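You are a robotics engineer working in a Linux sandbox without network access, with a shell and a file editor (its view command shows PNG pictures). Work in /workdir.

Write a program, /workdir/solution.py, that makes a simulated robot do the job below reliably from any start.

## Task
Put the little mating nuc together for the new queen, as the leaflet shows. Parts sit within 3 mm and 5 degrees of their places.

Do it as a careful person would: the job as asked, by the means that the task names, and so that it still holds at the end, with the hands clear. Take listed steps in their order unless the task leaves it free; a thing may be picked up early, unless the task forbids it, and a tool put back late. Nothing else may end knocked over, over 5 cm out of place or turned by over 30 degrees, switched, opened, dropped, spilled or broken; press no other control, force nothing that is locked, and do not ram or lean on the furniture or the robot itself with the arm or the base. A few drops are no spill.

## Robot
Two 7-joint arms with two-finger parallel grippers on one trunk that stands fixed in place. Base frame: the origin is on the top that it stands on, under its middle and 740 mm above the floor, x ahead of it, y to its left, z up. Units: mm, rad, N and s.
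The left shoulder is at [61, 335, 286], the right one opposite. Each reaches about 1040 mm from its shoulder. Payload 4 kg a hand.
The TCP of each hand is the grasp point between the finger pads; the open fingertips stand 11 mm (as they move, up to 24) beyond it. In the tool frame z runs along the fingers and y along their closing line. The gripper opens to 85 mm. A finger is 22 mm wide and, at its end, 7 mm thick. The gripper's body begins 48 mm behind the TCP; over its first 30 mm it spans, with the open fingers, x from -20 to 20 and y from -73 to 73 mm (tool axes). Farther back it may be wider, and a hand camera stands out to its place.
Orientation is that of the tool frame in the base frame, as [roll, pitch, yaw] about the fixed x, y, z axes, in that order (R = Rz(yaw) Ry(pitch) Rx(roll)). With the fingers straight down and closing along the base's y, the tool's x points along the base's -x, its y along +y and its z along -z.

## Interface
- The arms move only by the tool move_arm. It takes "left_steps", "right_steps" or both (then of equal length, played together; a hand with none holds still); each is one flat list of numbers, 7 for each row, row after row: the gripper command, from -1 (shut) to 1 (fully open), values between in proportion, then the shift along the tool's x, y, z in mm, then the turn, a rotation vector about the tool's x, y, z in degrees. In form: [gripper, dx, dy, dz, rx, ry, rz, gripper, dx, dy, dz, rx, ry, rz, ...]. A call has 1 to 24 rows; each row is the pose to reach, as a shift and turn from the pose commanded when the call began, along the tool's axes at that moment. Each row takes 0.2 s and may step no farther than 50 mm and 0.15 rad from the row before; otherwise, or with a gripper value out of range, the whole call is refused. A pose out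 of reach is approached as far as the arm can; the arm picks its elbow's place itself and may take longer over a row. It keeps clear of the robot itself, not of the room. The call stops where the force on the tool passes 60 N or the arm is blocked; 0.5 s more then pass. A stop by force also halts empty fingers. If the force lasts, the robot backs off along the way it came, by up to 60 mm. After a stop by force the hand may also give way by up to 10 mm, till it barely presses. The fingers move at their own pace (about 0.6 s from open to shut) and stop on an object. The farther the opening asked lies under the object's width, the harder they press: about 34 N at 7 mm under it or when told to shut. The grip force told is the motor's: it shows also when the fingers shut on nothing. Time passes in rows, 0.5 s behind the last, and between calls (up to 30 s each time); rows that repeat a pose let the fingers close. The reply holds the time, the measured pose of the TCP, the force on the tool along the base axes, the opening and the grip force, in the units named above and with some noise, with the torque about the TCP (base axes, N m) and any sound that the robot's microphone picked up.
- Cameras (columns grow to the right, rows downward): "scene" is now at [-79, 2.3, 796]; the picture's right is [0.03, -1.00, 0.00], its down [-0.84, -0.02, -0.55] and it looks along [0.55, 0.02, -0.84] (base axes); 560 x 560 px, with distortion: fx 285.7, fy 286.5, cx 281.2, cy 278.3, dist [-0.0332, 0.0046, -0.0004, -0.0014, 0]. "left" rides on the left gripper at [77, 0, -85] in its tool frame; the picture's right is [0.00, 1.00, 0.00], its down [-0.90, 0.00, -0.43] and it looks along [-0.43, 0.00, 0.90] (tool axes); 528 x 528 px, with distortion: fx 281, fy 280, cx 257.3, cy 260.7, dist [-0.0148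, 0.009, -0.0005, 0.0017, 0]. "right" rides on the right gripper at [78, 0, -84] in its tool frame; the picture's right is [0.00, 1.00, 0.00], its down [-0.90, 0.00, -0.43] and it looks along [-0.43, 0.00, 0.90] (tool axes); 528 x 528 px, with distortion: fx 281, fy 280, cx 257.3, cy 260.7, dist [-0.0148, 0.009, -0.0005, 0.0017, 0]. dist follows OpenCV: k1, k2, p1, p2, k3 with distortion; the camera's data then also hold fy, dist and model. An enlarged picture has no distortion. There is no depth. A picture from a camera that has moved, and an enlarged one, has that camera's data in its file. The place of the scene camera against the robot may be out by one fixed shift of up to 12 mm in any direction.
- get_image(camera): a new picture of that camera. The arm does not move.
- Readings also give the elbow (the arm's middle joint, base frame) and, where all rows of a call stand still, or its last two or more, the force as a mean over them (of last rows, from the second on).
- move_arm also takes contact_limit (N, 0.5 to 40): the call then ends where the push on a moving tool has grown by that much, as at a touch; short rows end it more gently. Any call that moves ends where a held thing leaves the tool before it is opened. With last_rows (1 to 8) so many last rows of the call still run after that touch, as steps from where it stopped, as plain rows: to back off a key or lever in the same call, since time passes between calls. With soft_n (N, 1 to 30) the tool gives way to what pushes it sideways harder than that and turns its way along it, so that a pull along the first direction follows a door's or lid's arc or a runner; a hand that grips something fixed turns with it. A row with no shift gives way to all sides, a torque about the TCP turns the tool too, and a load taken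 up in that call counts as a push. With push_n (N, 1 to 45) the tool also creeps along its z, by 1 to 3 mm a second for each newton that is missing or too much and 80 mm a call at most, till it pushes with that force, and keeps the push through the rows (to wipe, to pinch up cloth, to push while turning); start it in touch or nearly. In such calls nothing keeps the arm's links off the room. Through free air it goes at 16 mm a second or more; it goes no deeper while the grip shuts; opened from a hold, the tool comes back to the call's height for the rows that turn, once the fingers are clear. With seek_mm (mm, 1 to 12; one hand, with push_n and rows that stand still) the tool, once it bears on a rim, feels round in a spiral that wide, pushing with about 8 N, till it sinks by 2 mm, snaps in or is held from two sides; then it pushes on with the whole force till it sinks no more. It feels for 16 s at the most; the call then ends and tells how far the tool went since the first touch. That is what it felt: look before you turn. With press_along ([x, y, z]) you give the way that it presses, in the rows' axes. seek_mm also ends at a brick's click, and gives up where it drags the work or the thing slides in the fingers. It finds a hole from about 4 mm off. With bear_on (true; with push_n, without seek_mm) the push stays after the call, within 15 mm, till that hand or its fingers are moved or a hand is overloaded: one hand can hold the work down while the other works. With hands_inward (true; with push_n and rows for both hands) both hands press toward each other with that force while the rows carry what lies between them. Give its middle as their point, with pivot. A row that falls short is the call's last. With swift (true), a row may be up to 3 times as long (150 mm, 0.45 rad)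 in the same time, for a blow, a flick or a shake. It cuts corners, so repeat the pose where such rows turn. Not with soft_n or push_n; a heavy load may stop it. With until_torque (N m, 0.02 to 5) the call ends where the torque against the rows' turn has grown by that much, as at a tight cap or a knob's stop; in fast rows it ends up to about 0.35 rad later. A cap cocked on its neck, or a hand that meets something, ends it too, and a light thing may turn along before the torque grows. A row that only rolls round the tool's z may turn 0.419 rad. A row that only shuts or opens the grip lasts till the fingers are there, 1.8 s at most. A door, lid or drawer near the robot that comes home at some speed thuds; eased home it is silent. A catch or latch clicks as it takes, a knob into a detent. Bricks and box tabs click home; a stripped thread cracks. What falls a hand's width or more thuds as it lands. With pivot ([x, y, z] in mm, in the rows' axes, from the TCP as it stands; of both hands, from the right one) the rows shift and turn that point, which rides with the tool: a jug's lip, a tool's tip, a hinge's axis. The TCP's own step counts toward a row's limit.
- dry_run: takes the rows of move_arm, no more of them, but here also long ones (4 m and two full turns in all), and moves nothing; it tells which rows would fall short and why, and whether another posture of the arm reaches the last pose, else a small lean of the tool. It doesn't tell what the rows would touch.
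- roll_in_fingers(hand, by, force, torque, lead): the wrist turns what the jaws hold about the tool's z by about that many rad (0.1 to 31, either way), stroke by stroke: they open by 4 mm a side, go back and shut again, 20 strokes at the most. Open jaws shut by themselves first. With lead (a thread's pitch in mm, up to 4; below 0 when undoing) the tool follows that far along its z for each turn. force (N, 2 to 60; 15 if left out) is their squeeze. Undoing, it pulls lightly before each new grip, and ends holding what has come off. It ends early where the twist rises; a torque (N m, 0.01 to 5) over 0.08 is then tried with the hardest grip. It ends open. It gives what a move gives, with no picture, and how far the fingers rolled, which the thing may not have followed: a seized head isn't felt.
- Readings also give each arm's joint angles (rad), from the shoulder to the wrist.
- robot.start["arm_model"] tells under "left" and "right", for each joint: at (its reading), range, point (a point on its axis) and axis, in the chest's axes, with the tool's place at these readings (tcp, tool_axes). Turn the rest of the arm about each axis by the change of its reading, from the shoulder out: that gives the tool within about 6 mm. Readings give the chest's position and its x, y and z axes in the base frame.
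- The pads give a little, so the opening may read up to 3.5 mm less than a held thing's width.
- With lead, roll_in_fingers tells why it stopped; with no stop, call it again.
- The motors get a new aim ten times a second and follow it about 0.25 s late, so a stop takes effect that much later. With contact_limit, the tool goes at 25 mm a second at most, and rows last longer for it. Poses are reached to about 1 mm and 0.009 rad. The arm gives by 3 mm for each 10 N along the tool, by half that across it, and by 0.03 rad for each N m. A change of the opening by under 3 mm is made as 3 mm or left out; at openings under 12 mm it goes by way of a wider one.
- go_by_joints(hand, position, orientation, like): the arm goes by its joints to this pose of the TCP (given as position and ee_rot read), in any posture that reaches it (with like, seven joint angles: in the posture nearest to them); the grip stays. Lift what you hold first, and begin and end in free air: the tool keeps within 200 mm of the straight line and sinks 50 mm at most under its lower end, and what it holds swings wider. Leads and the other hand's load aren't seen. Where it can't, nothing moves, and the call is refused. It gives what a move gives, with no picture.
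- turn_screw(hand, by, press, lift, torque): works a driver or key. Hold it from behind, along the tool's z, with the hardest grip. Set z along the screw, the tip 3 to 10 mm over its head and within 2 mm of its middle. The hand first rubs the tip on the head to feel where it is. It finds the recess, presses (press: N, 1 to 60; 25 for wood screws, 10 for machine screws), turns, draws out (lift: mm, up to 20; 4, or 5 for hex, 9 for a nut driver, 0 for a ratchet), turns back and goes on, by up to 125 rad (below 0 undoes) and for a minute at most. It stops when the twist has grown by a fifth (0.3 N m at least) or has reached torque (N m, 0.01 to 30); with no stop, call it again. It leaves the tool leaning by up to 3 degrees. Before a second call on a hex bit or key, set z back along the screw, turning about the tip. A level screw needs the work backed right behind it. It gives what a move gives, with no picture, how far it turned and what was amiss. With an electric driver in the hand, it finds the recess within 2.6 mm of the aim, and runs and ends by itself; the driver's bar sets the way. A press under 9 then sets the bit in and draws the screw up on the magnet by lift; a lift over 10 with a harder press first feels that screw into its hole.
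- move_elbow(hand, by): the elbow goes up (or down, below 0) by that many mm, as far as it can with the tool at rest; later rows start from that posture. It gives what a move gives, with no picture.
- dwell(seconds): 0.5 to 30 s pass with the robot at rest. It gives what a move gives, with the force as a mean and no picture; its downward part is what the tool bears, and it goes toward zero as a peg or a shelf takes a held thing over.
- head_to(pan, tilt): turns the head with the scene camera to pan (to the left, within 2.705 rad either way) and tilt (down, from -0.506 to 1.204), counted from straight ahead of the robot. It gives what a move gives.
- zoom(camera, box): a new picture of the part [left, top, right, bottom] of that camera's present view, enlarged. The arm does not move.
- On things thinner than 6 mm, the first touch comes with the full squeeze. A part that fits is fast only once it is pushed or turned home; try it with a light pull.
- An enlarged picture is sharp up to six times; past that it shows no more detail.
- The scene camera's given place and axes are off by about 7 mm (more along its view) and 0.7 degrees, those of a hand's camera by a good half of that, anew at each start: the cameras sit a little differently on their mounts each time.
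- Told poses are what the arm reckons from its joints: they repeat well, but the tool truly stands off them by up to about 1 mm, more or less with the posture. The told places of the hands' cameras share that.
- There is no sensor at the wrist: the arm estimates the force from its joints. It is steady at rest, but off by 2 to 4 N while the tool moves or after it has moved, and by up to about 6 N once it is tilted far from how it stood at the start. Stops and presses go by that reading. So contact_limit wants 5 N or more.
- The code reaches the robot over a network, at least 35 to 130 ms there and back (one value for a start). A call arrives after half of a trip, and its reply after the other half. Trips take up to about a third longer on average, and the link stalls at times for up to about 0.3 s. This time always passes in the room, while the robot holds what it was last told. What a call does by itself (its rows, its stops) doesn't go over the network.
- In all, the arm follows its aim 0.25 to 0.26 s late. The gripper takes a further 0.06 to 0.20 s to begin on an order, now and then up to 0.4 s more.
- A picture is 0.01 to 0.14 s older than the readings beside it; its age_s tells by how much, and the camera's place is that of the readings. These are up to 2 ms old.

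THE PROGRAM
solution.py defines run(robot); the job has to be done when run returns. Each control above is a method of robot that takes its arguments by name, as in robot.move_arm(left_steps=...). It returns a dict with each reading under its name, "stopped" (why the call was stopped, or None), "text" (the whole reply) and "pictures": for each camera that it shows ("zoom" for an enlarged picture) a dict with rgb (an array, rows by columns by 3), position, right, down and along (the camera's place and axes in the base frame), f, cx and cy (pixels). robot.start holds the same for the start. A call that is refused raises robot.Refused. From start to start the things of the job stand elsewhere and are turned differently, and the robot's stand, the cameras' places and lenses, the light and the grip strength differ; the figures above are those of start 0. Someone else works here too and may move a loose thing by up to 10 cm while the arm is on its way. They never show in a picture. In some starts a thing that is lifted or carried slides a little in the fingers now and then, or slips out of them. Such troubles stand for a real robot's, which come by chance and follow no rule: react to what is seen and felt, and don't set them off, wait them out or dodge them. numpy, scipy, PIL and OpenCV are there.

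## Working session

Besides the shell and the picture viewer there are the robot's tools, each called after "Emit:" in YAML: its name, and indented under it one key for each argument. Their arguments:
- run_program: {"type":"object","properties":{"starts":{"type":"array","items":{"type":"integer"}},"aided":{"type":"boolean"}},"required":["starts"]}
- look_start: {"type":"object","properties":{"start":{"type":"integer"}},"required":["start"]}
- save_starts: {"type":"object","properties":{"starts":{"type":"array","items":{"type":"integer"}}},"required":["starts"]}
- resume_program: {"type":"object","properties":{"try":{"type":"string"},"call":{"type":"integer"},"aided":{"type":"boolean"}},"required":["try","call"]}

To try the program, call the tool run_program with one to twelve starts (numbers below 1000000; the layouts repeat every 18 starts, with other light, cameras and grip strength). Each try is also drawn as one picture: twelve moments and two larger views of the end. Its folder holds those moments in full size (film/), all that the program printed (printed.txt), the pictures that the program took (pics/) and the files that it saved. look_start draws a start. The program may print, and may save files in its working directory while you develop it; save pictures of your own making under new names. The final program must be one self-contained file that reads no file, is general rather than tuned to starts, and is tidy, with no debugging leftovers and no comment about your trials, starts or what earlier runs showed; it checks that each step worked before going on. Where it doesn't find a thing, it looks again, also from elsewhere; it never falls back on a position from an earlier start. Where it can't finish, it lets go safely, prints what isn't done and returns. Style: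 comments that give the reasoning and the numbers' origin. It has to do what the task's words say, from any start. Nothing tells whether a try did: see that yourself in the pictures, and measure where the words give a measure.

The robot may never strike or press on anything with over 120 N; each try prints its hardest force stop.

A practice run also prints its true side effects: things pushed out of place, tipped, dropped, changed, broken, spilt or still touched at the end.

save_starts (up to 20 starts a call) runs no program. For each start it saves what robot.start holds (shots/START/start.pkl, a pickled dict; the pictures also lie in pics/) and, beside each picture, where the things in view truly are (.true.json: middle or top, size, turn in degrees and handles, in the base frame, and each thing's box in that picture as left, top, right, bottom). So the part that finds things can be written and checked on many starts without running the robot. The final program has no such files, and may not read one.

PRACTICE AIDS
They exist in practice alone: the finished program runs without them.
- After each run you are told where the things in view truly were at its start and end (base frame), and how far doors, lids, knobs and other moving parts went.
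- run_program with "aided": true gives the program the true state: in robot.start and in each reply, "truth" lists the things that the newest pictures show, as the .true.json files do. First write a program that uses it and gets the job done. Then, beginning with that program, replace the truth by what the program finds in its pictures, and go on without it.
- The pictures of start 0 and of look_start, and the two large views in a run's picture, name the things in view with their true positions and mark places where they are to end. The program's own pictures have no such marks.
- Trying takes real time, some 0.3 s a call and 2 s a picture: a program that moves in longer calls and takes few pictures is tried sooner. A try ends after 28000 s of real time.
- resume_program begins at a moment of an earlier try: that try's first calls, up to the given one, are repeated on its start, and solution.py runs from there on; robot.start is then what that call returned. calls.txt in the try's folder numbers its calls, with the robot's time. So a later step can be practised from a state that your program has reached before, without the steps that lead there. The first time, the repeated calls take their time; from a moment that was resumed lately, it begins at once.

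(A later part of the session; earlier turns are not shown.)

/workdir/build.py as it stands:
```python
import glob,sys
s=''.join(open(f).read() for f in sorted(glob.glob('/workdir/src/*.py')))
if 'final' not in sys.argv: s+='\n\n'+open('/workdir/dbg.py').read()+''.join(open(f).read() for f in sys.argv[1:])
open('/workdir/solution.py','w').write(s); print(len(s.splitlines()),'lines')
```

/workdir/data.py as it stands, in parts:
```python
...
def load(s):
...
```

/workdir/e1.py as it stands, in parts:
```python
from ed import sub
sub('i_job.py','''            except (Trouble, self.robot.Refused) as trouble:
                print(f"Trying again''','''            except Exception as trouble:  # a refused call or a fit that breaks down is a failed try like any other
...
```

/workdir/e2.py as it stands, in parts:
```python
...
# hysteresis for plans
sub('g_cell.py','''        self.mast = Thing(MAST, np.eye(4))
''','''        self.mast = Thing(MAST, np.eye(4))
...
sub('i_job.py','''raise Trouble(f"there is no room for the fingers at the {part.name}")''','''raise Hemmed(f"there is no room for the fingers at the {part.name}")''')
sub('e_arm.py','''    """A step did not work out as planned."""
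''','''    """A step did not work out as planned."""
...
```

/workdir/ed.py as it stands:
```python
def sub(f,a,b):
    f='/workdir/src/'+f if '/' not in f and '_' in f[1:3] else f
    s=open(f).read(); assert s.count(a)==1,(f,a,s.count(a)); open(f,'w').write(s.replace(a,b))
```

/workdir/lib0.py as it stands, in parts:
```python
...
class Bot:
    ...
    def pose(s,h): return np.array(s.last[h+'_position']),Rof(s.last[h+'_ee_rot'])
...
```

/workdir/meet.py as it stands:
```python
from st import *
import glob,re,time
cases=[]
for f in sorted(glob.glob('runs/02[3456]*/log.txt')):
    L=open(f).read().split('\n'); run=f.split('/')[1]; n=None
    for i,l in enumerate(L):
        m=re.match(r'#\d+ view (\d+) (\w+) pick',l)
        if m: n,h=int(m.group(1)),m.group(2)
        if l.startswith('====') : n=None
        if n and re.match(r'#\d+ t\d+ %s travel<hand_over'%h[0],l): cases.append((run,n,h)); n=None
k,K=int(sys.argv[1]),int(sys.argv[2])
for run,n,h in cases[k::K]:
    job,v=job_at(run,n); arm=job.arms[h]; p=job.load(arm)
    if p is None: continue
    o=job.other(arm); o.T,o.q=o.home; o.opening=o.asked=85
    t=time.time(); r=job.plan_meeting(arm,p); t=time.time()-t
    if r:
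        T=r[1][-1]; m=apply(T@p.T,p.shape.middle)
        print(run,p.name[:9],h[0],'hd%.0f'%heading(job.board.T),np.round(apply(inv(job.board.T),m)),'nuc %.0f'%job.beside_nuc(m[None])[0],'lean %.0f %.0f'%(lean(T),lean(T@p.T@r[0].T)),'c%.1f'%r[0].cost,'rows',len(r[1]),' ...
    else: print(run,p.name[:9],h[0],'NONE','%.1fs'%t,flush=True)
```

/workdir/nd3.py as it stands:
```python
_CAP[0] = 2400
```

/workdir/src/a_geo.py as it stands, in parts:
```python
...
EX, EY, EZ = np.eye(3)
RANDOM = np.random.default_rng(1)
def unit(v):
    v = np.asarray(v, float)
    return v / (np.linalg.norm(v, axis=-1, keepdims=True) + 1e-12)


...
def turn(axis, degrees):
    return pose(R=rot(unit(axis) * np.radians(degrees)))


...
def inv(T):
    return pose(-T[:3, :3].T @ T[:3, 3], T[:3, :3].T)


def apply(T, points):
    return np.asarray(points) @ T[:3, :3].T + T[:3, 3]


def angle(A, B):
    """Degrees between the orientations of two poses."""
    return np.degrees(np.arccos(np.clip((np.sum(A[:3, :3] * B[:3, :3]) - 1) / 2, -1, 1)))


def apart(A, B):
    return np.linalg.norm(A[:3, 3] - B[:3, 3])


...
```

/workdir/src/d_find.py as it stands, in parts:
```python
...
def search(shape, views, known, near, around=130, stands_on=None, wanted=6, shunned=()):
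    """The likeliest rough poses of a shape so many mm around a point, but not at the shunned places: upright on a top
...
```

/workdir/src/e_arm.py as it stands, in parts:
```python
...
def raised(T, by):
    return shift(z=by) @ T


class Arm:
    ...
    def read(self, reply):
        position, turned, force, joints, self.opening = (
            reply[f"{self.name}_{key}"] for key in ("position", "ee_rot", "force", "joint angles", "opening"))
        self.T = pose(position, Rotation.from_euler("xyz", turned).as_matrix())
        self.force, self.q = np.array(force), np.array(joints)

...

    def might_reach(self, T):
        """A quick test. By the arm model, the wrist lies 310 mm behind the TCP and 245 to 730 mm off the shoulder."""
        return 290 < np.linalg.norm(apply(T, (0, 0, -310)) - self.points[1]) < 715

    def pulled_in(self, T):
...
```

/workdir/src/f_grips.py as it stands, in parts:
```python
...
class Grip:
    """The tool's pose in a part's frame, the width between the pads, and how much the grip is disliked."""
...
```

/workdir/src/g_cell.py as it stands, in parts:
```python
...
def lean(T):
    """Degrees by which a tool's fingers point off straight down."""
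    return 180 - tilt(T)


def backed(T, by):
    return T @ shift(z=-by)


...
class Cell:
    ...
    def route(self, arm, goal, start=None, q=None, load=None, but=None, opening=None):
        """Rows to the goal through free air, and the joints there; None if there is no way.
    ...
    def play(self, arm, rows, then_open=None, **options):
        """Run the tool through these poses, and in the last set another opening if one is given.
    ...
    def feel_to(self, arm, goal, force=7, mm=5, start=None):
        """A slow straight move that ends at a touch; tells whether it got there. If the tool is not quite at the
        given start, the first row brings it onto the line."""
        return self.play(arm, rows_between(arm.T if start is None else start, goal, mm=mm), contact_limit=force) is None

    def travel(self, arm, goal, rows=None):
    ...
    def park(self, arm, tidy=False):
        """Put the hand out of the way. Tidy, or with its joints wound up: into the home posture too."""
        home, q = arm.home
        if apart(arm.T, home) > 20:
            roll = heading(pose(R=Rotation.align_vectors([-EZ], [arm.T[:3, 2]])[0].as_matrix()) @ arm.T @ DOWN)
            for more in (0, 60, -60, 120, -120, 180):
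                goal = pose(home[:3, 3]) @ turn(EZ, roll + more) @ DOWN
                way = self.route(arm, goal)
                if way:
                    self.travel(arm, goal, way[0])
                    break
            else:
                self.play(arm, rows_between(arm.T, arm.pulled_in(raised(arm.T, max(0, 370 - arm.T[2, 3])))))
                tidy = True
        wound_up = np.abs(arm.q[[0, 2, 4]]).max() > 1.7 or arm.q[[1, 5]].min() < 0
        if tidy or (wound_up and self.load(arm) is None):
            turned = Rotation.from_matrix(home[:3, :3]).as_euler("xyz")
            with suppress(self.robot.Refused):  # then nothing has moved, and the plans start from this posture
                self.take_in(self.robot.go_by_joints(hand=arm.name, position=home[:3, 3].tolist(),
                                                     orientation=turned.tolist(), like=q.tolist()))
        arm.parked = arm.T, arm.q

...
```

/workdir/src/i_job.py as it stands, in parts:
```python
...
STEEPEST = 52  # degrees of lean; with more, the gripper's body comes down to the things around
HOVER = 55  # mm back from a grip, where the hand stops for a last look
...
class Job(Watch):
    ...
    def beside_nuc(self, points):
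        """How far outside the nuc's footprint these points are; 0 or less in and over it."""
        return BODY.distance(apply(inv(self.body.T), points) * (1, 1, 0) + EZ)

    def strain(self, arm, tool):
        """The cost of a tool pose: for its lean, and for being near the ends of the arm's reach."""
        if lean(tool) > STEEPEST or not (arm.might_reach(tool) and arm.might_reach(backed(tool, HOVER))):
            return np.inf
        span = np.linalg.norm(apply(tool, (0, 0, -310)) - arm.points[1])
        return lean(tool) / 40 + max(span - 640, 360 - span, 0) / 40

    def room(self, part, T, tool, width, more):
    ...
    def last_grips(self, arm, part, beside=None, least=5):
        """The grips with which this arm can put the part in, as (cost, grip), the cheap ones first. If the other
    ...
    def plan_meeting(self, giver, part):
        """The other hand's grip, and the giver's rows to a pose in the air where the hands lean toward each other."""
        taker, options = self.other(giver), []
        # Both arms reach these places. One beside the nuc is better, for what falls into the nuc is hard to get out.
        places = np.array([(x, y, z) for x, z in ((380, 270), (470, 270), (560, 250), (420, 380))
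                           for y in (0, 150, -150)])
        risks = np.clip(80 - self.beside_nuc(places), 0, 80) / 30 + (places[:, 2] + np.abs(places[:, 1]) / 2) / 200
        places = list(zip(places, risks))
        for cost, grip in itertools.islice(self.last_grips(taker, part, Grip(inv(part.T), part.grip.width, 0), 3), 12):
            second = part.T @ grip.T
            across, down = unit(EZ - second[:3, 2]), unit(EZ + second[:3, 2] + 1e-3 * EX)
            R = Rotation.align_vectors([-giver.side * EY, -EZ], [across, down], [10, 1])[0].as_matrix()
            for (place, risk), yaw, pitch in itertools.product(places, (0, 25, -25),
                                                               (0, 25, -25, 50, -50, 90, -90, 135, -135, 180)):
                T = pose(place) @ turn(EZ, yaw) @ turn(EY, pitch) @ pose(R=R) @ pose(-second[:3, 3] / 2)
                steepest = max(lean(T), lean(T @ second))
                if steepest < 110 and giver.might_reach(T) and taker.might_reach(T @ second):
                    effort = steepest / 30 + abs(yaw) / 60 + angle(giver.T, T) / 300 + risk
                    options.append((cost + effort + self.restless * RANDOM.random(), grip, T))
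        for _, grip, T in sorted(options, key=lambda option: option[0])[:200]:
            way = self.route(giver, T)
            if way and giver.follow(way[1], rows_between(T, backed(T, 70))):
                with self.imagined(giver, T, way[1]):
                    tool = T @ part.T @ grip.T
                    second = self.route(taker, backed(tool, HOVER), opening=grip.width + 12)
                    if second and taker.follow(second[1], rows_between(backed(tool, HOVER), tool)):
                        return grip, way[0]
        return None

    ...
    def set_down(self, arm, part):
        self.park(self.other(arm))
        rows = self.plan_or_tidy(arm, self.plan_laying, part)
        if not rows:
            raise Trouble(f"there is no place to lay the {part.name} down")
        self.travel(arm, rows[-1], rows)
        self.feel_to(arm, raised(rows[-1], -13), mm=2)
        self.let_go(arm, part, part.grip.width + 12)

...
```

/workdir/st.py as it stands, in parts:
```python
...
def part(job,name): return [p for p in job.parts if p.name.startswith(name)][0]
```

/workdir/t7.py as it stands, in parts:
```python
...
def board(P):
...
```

```bash
cd /workdir && export OMP_NUM_THREADS=1 OPENBLAS_NUM_THREADS=1; python - <<'E'
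from ed import sub
s=open('src/i_job.py').read()
a=s.index("        # Both arms reach these places."); b=s.index("            way = self.route(giver, T)\n")
new='''        # The board lies with its racks along the table's edge. What falls there may end on the floor, and what falls
        # into the nuc is hard to get out; so the hands meet over the board's other half, and beside the nuc.
        spots = np.array(list(itertools.product(range(-280, 281, 80), (-60, 20, 100), (250, 350))))
        places = apply(self.board.T, spots)
        risks = np.maximum(60 - spots[:, 1], 0) / 50 + np.clip(80 - self.beside_nuc(places), 0, 80) / 30
        risks += (places[:, 2] + np.abs(places[:, 1]) / 2) / 200
        for cost, grip in itertools.islice(self.last_grips(taker, part, Grip(inv(part.T), part.grip.width, 0), 3), 12):
            second = part.T @ grip.T
            across, down = unit(EZ - second[:3, 2]), unit(EZ + second[:3, 2] + 1e-3 * EX)
            R = Rotation.align_vectors([-giver.side * EY, -EZ], [across, down], [10, 1])[0].as_matrix()
            for yaw, pitch in itertools.product((0, 25, -25), (0, 25, -25, 50, -50, 90, -90, 135, -135, 180)):
                turned = turn(EZ, yaw) @ turn(EY, pitch) @ pose(R=R) @ pose(-second[:3, 3] / 2)
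                steepest = max(lean(turned), lean(turned @ second))
                effort = cost + steepest / 30 + abs(yaw) / 60 + angle(giver.T, turned) / 300
                for i, place in enumerate(places if steepest < 110 else ()):
                    T = pose(place) @ turned
                    if giver.might_reach(T) and taker.might_reach(T @ second):
                        options.append((effort + risks[i] + self.restless * RANDOM.random(), i, grip, T))
        tries = np.zeros(len(places))
        for _, i, grip, T in sorted(options, key=lambda option: option[0]):
            if tries[i] > 15 or tries.sum() > 300:  # one place that the arms can't get to must not use up the time
                continue
            tries[i] += 1
'''
open('src/i_job.py','w').write(s[:a]+new+s[b:])
sub('i_job.py','''        self.travel(arm, rows[-1], rows)
        self.feel_to(arm, raised(rows[-1], -13), mm=2)
''','''        if len(rows) > 2:
            self.travel(arm, rows[-3], rows[:-2])
        self.play(arm, rows[-2:], contact_limit=7)  # by feel, in case the part hangs lower than it seems to
        self.feel_to(arm, raised(rows[-1], -13), mm=2)
''')
E
(python meet.py 0 2 > meet_new0.txt 2>&1 & python meet.py 1 2 > meet_new1.txt 2>&1; wait); cat meet_new?.txt | grep -c hd; cat meet_new?.txt | grep -v hd | head -20; head -48 meet_new0.txt
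```

```text
93
no q for right
no q for right
024_start93 entrance  l NONE 4.1s
no q for right
023_start76 vent slid r hd45 [-200.  101.  222.] nuc 92 lean 28 28 c0.0 rows 24 0.4s
023_start77 entrance  r hd45 [-214.  104.  222.] nuc 107 lean 46 46 c0.0 rows 14 0.2s
023_start78 entrance  r hd47 [-203.   97.  216.] nuc 94 lean 30 30 c0.0 rows 30 0.2s
023_start79 queen exc l hd90 [203. 100. 185.] nuc 95 lean 30 30 c0.0 rows 38 0.9s
023_start80 vent slid r hd45 [-210.  104.  243.] nuc 101 lean 72 72 c0.0 rows 13 0.4s
023_start80 entrance  r hd45 [-212.  102.  229.] nuc 104 lean 50 50 c0.4 rows 15 0.4s
023_start81 comb fram l hd90 [-190.  100.  196.] nuc 82 lean 32 32 c4.6 rows 40 0.3s
023_start81 vent slid l hd90 [-203.  103.  232.] nuc 95 lean 56 56 c0.4 rows 13 0.4s
023_start81 entrance  r hd90 [-210.  100.  229.] nuc 102 lean 40 40 c0.0 rows 20 0.5s
023_start82 vent slid r hd45 [196. 102. 224.] nuc 88 lean 45 45 c0.0 rows 17 0.7s
023_start82 cell plug l hd45 [-205.  103.  237.] nuc 97 lean 50 50 c0.0 rows 24 0.9s
023_start83 entrance  r hd45 [-215.  101.  226.] nuc 114 lean 54 54 c0.0 rows 36 0.7s
024_start84 entrance  r hd91 [-204.  100.  224.] nuc 93 lean 40 40 c0.0 rows 11 0.7s
024_start85 vent slid r hd46 [-216.  101.  225.] nuc 102 lean 54 54 c0.0 rows 12 0.5s
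no q for right
024_start86 comb fram l hd91 [-200.  100.  199.] nuc 77 lean 40 40 c4.6 rows 16 0.2s
024_start87 entrance  r hd45 [-213.  104.  224.] nuc 133 lean 46 46 c0.0 rows 32 0.4s
024_start88 vent slid l hd90 [-192.  100.  218.] nuc 81 lean 40 40 c0.0 rows 20 0.3s
no q for right
024_start89 vent slid l hd90 [-192.  100.  223.] nuc 88 lean 35 35 c0.4 rows 30 0.4s
024_start89 entrance  r hd90 [-203.  100.  231.] nuc 98 lean 45 45 c0.4 rows 15 0.4s
024_start90 entrance  r hd45 [-214.  104.  222.] nuc 106 lean 46 46 c0.0 rows 33 0.4s
024_start92 entrance  r hd45 [-210.  105.  227.] nuc 110 lean 46 46 c0.0 rows 11 0.5s
024_start93 entrance  l NONE 4.1s
024_start94 entrance  r hd45 [-214.  101.  227.] nuc 106 lean 50 50 c0.4 rows 31 0.5s
024_start95 entrance  r hd45 [-214.  104.  222.] nuc 106 lean 46 46 c0.0 rows 14 0.2s
025_start101 queen exc l hd45 [-192.  125.  206.] nuc 95 lean 49 49 c3.8 rows 23 0.6s
025_start101 entrance  r hd45 [-215.  101.  226.] nuc 114 lean 54 54 c0.0 rows 20 0.7s
025_start103 entrance  l hd46 [-196.  121.  225.] nuc 82 lean 61 61 c0.0 rows 19 0.7s
025_start105 entrance  r hd45 [-212.  105.  224.] nuc 133 lean 46 46 c0.0 rows 32 0.5s
025_start106 entrance  r hd90 [-204.  100.  224.] nuc 93 lean 40 40 c0.0 rows 17 0.6s
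025_start107 entrance  r hd90 [-203.  100.  231.] nuc 99 lean 45 45 c0.4 rows 15 0.4s
025_start96 entrance  r hd47 [-202.   98.  219.] nuc 94 lean 30 30 c0.0 rows 30 0.3s
025_start98 vent slid r hd45 [-207.  104.  244.] nuc 99 lean 73 73 c0.4 rows 12 0.4s
025_start99 comb fram l hd90 [-189.  100.  196.] nuc 81 lean 32 32 c4.6 rows 39 0.3s
025_start99 entrance  r hd90 [-207.  100.  219.] nuc 98 lean 40 40 c0.0 rows 19 0.4s
026_start110 entrance  r hd45 [-210.  105.  227.] nuc 108 lean 46 46 c0.0 rows 11 0.5s
026_start110 cell plug l hd45 [-207.  103.  235.] nuc 105 lean 42 42 c0.0 rows 37 1.1s
026_start111 entrance  l hd135 [204.  96. 327.] nuc 111 lean 45 45 c0.4 rows 15 0.4s
026_start112 entrance  r hd45 [-212.  102.  229.] nuc 104 lean 50 50 c0.4 rows 31 0.5s
026_start113 vent slid r hd45 [-214.  104.  222.] nuc 106 lean 46 46 c0.0 rows 33 0.4s
026_start114 vent slid r hd47 [-203.   96.  218.] nuc 95 lean 30 30 c0.0 rows 28 0.2s
026_start116 vent slid l hd45 [-199.  113.  232.] nuc 91 lean 46 46 c0.0 rows 34 0.6s
026_start116 cell plug r hd45 [201. 101. 242.] nuc 95 lean 68 68 c0.0 rows 22 1.0s
026_start117 vent slid l hd90 [-194.   99.  224.] nuc 87 lean 35 35 c0.4 rows 11 0.3s
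026_start118 entrance  l hd45 [-195.  105.  219.] nuc 89 lean 40 40 c0.0 rows 12 0.5s
026_start119 entrance  r hd45 [-215.  101.  225.] nuc 114 lean 54 54 c0.0 rows 20 0.7s
026_start120 entrance  r hd91 [-204.  100.  224.] nuc 93 lean 40 40 c0.0 rows 11 0.6s
```

```bash
cd /workdir && export OMP_NUM_THREADS=1 OPENBLAS_NUM_THREADS=1; python - <<'E'
s=open('meet.py').read()
s=s.replace("'rows',len(r[1])","'span %.0f %.0f'%tuple(np.linalg.norm(apply(X,(0,0,-310))-a.points[1]) for a,X in ((arm,T),(o,T@p.T@r[0].T))),'rows',len(r[1])")
open('meet.py','w').write(s)
E
(python meet.py 0 4 > meet_new0.txt 2>&1 & python meet.py 1 4 > meet_new1.txt 2>&1; wait); cat meet_new?.txt | cut -c5-120; python - <<'E'
import pickle
s=pickle.load(open('/workdir/shots/0/start.pkl','rb')); print(s['arm_model']['left']['range'])
E
```

```text
start76 vent slid r hd45 [-200.  101.  222.] nuc 92 lean 28 28 c0.0 span 324 377 rows 24 0.4s
start78 entrance  r hd47 [-203.   97.  216.] nuc 94 lean 30 30 c0.0 span 327 391 rows 30 0.2s
start80 vent slid r hd45 [-210.  104.  243.] nuc 101 lean 72 72 c0.0 span 304 332 rows 13 0.3s
start81 comb fram l hd90 [-190.  100.  196.] nuc 82 lean 32 32 c4.6 span 451 383 rows 40 0.3s
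start81 entrance  r hd90 [-210.  100.  229.] nuc 102 lean 40 40 c0.0 span 357 433 rows 20 0.5s
start82 cell plug l hd45 [-205.  103.  237.] nuc 97 lean 50 50 c0.0 span 357 345 rows 24 0.9s
start84 entrance  r hd91 [-204.  100.  224.] nuc 93 lean 40 40 c0.0 span 367 433 rows 11 0.6s
 for right
start86 comb fram l hd91 [-200.  100.  199.] nuc 77 lean 40 40 c4.6 span 413 366 rows 16 0.2s
start88 vent slid l hd90 [-192.  100.  218.] nuc 81 lean 40 40 c0.0 span 422 369 rows 20 0.3s
start89 entrance  r hd90 [-203.  100.  231.] nuc 98 lean 45 45 c0.4 span 374 460 rows 15 0.4s
start92 entrance  r hd45 [-210.  105.  227.] nuc 110 lean 46 46 c0.0 span 346 391 rows 11 0.5s
start94 entrance  r hd45 [-214.  101.  227.] nuc 106 lean 50 50 c0.4 span 331 359 rows 31 0.5s
start101 queen exc l hd45 [-192.  125.  206.] nuc 95 lean 49 49 c3.8 span 362 356 rows 23 0.6s
start103 entrance  l hd46 [-196.  121.  225.] nuc 82 lean 61 61 c0.0 span 313 298 rows 19 0.7s
start106 entrance  r hd90 [-204.  100.  224.] nuc 93 lean 40 40 c0.0 span 358 430 rows 17 0.6s
start96 entrance  r hd47 [-202.   98.  219.] nuc 94 lean 30 30 c0.0 span 322 390 rows 30 0.3s
start99 comb fram l hd90 [-189.  100.  196.] nuc 81 lean 32 32 c4.6 span 452 384 rows 39 0.3s
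start110 entrance  r hd45 [-210.  105.  227.] nuc 108 lean 46 46 c0.0 span 346 391 rows 11 0.5s
start111 entrance  l hd135 [204.  96. 327.] nuc 111 lean 45 45 c0.4 span 307 342 rows 15 0.4s
start113 vent slid r hd45 [-214.  104.  222.] nuc 106 lean 46 46 c0.0 span 351 388 rows 33 0.4s
start116 vent slid l hd45 [-199.  113.  232.] nuc 91 lean 46 46 c0.0 span 370 367 rows 34 0.6s
start117 vent slid l hd90 [-194.   99.  224.] nuc 87 lean 35 35 c0.4 span 435 385 rows 11 0.3s
start119 entrance  r hd45 [-215.  101.  225.] nuc 114 lean 54 54 c0.0 span 319 341 rows 20 0.7s
start121 entrance  l hd46 [-194.  121.  226.] nuc 80 lean 59 59 c0.4 span 324 306 rows 18 0.7s
start77 vent slid r hd45 [-205.   95.  221.] nuc 97 lean 35 35 c0.4 span 303 352 rows 31 0.4s
start78 cork l hd47 [199.  99. 250.] nuc 92 lean 90 90 c0.0 span 545 542 rows 16 0.9s
start80 vent slid r hd45 [-203.   97.  216.] nuc 94 lean 30 30 c0.0 span 317 375 rows 11 0.1s
start81 vent slid l hd90 [-195.   99.  225.] nuc 87 lean 35 35 c0.4 span 433 384 rows 10 0.2s
start81 cell plug r hd90 [-198.  100.  235.] nuc 92 lean 48 48 c0.9 span 346 400 rows 11 0.7s
start83 vent slid l hd45 [-198.  102.  220.] nuc 97 lean 30 30 c0.0 span 359 337 rows 38 0.5s
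start85 feeder r hd46 [192.  93. 250.] nuc 89 lean 85 85 c0.5 span 528 538 rows 17 1.3s
start86 entrance  r hd91 [-207.  100.  219.] nuc 83 lean 40 40 c0.0 span 363 426 rows 11 0.3s
start88 entrance  r hd90 [-218.  100.  223.] nuc 106 lean 55 55 c0.4 span 339 373 rows 13 0.7s
start90 vent slid r hd45 [-204.   97.  218.] nuc 96 lean 30 30 c0.0 span 318 376 rows 22 0.2s
start92 cell plug r hd45 [-204.  105.  237.] nuc 103 lean 52 52 c0.9 span 323 359 rows 13 0.9s
start95 vent slid r hd45 [-202.   98.  220.] nuc 94 lean 30 30 c0.0 span 318 376 rows 29 0.3s
start101 vent slid l hd45 [-195.  105.  219.] nuc 94 lean 40 40 c0.0 span 319 298 rows 17 0.4s
start104 entrance  r hd91 [-207.  100.  219.] nuc 83 lean 40 40 c0.0 span 362 426 rows 11 0.5s
 for right
start107 vent slid l hd90 [-196.  100.  221.] nuc 91 lean 30 30 c0.4 span 519 396 rows 31 0.4s
start97 vent slid r hd90 [201. 104. 219.] nuc 92 lean 32 32 c0.0 span 513 390 rows 31 0.5s
start99 vent slid l hd90 [-195.   99.  224.] nuc 87 lean 34 34 c0.4 span 440 388 rows 9 0.2s
start110 cell plug l hd45 [-205.  104.  236.] nuc 103 lean 51 51 c0.9 span 351 345 rows 31 0.7s
start112 vent slid r hd45 [-200.  102.  222.] nuc 92 lean 26 26 c0.0 span 332 389 rows 24 0.2s
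start113 entrance  r hd45 [-215.  104.  222.] nuc 107 lean 46 46 c0.0 span 352 389 rows 14 0.2s
start116 entrance  r hd45 [-211.  103.  230.] nuc 101 lean 54 54 c0.0 span 307 344 rows 15 0.4s
start117 entrance  r hd90 [-207.  100.  218.] nuc 100 lean 40 40 c0.0 span 363 428 rows 19 0.3s
start120 vent slid l hd91 [-192.  101.  220.] nuc 82 lean 40 40 c0.0 span 425 378 rows 15 0.3s
start123 entrance  r hd45 [-213.  104.  224.] nuc 133 lean 46 46 c0.0 span 344 391 rows 32 0.4s
[[-3.05433, 3.05433], [-2.19911, 2.19911], [-3.05433, 3.05433], [0.03491, 2.53073], [-3.05433, 3.05433], [-2.04204, 2.04204], [-3.05433, 3.05433]]
```

```bash
cd /workdir && export OMP_NUM_THREADS=1 OPENBLAS_NUM_THREADS=1; python - <<'E'
from ed import sub
sub('e_arm.py','''    def might_reach(self, T):
        """A quick test. By the arm model, the wrist lies 310 mm behind the TCP and 245 to 730 mm off the shoulder."""
        return 290 < np.linalg.norm(apply(T, (0, 0, -310)) - self.points[1]) < 715
''','''    def stretch(self, T):
        """The cost of a pose near the ends of the arm's reach; infinite beyond them. By the arm model, the wrist lies
        310 mm behind the TCP and 245 to 730 mm off the shoulder."""
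        span = np.linalg.norm(apply(T, (0, 0, -310)) - self.points[1])
        return max(span - 640, 360 - span, 0) / 40 if 290 < span < 715 else np.inf

    def might_reach(self, T):
        return self.stretch(T) < np.inf
''')
sub('i_job.py','''        if lean(tool) > STEEPEST or not (arm.might_reach(tool) and arm.might_reach(backed(tool, HOVER))):
            return np.inf
        span = np.linalg.norm(apply(tool, (0, 0, -310)) - arm.points[1])
        return lean(tool) / 40 + max(span - 640, 360 - span, 0) / 40
''','''        if lean(tool) > STEEPEST or not arm.might_reach(backed(tool, HOVER)):
            return np.inf
        return lean(tool) / 40 + arm.stretch(tool)
''')
sub('i_job.py','''                    if giver.might_reach(T) and taker.might_reach(T @ second):
                        options.append((effort + risks[i] + self.restless * RANDOM.random(), i, grip, T))
''','''                    if (stretch := giver.stretch(T) + taker.stretch(T @ second)) < np.inf:
                        options.append((effort + stretch + risks[i] + self.restless * RANDOM.random(), i, grip, T))
''')
E
(python meet.py 0 2 > meet_new0.txt 2>&1 & python meet.py 1 2 > meet_new1.txt 2>&1; wait); python - <<'E'
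import re,numpy as np
for k in ('old','new'):
    L=[l for i in (0,1) for l in open(f'/workdir/meet_{k}{i}.txt') if ' hd' in l]
    le=np.array([int(re.search(r'lean (\d+)',l).group(1)) for l in L]); P=np.array([[float(x) for x in re.search(r'\[(.*)\]',l).group(1).split()] for l in L]); nuc=np.array([float(re.search(r'nuc (\S+)',l).group(1)) for l in L])
    print(k,len(L),'lean',np.percentile(le,[10,50,90,100]),'y',np.percentile(P[:,1],[0,10,50,90]),'z',np.percentile(P[:,2],[10,50,90]),'nuc',np.percentile(nuc,[0,10,25,50]))
    if k=='new': print('span',np.percentile([min(map(int,re.search(r'span (\d+) (\d+)',l).groups())) for l in L],[0,10,50]))
E
cat meet_new?.txt | grep "hd45\|hd46\|hd47\|hd135" | cut -c5-120 | head -30
```

```text
old 93 lean [30. 40. 55. 90.] y [-241.  -191.   -94.   -70.6] z [217. 223. 235.] nuc [ 66.  70.  93. 143.]
new 93 lean [35.  42.  65.4 90. ] y [ 90.  96. 103. 114.] z [217.2 224.  236. ] nuc [65.  82.2 89.  97. ]
span [346.  357.2 383. ]
start76 vent slid r hd45 [-208.  110.  225.] nuc 101 lean 37 37 c0.0 span 387 440 rows 26 0.4s
start77 entrance  r hd45 [-214.  104.  222.] nuc 107 lean 46 46 c0.0 span 352 389 rows 14 0.2s
start78 entrance  r hd47 [-212.  108.  219.] nuc 104 lean 38 38 c0.0 span 395 454 rows 31 0.2s
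start80 vent slid r hd45 [197.  97. 237.] nuc 89 lean 57 57 c0.4 span 564 539 rows 11 0.4s
start80 entrance  r hd45 [195.  95. 227.] nuc 87 lean 45 45 c0.4 span 601 540 rows 15 0.4s
start82 vent slid r hd45 [196. 102. 224.] nuc 88 lean 45 45 c0.0 span 608 538 rows 17 0.4s
start82 cell plug l hd45 [199.  99. 236.] nuc 91 lean 45 45 c0.0 span 532 616 rows 23 0.9s
start83 entrance  r hd45 [-222.  107.  233.] nuc 121 lean 66 66 c0.0 span 362 385 rows 38 0.7s
start85 vent slid r hd46 [192.  92. 223.] nuc 89 lean 50 50 c0.0 span 602 544 rows 11 0.4s
start87 entrance  r hd45 [-204.   96.  321.] nuc 123 lean 40 40 c0.0 span 356 400 rows 34 0.4s
start90 entrance  r hd45 [-215.  103.  222.] nuc 107 lean 42 42 c0.4 span 368 409 rows 32 0.4s
start92 entrance  r hd45 [-210.  105.  227.] nuc 110 lean 46 46 c0.0 span 346 391 rows 11 0.5s
start94 entrance  r hd45 [-220.  107.  234.] nuc 112 lean 63 63 c0.4 span 378 405 rows 32 0.5s
start95 entrance  r hd45 [-215.  103.  222.] nuc 107 lean 42 42 c0.4 span 370 409 rows 14 0.2s
start101 queen exc l hd45 [-192.  125.  206.] nuc 95 lean 49 49 c3.8 span 362 356 rows 23 0.4s
start101 entrance  r hd45 [-222.  107.  233.] nuc 122 lean 66 66 c0.0 span 363 385 rows 19 0.7s
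start103 entrance  l hd46 [-201.  129.  232.] nuc 87 lean 67 67 c0.4 span 378 360 rows 19 0.7s
start105 entrance  r hd45 [-204.   96.  321.] nuc 123 lean 40 40 c0.0 span 356 399 rows 34 0.4s
start96 entrance  r hd47 [-211.  108.  222.] nuc 103 lean 38 38 c0.0 span 390 453 rows 31 0.3s
start98 vent slid r hd45 [199.  99. 240.] nuc 90 lean 63 63 c0.4 span 548 541 rows 11 0.3s
start110 entrance  r hd45 [-211.  105.  227.] nuc 109 lean 42 42 c0.4 span 365 412 rows 11 0.5s
start110 cell plug l hd45 [-207.  103.  235.] nuc 105 lean 42 42 c0.0 span 398 381 rows 37 0.9s
start111 entrance  l hd135 [-276.   96.  227.] nuc 116 lean 45 45 c0.4 span 626 544 rows 15 0.4s
start112 entrance  r hd45 [-217.  108.  235.] nuc 110 lean 63 63 c0.4 span 377 408 rows 33 0.5s
start113 vent slid r hd45 [-215.  104.  222.] nuc 107 lean 42 42 c0.4 span 370 410 rows 32 0.4s
start114 vent slid r hd47 [-212.  106.  220.] nuc 105 lean 39 39 c0.0 span 391 453 rows 29 0.2s
start116 vent slid l hd45 [-199.  113.  232.] nuc 91 lean 46 46 c0.0 span 370 367 rows 34 0.5s
start116 cell plug r hd45 [201. 101. 242.] nuc 95 lean 68 68 c0.0 span 548 534 rows 22 1.0s
start118 entrance  l hd45 [-204.  115.  222.] nuc 98 lean 46 46 c0.0 span 378 363 rows 14 0.5s
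start119 entrance  r hd45 [-222.  108.  232.] nuc 121 lean 66 66 c0.0 span 364 385 rows 19 0.7s
```

```bash
cd /workdir && export OMP_NUM_THREADS=1 OPENBLAS_NUM_THREADS=1; python - <<'E'
from ed import sub
sub('g_cell.py','''        home, q = arm.home
        if apart(arm.T, home) > 20:
''','''        home, q = arm.home
        if self.load(arm):  # home may lie out over the floor; a part is kept over the board's middle line or behind it
            home = pose(self.board.T[:3, 1] * max(-apply(inv(self.board.T), home[:3, 3])[1], 0)) @ home
        if apart(arm.T, home) > 20:
''')
E
awk 'length>120' src/*.py; python build.py nd3.py
```

```text
2405 lines
```

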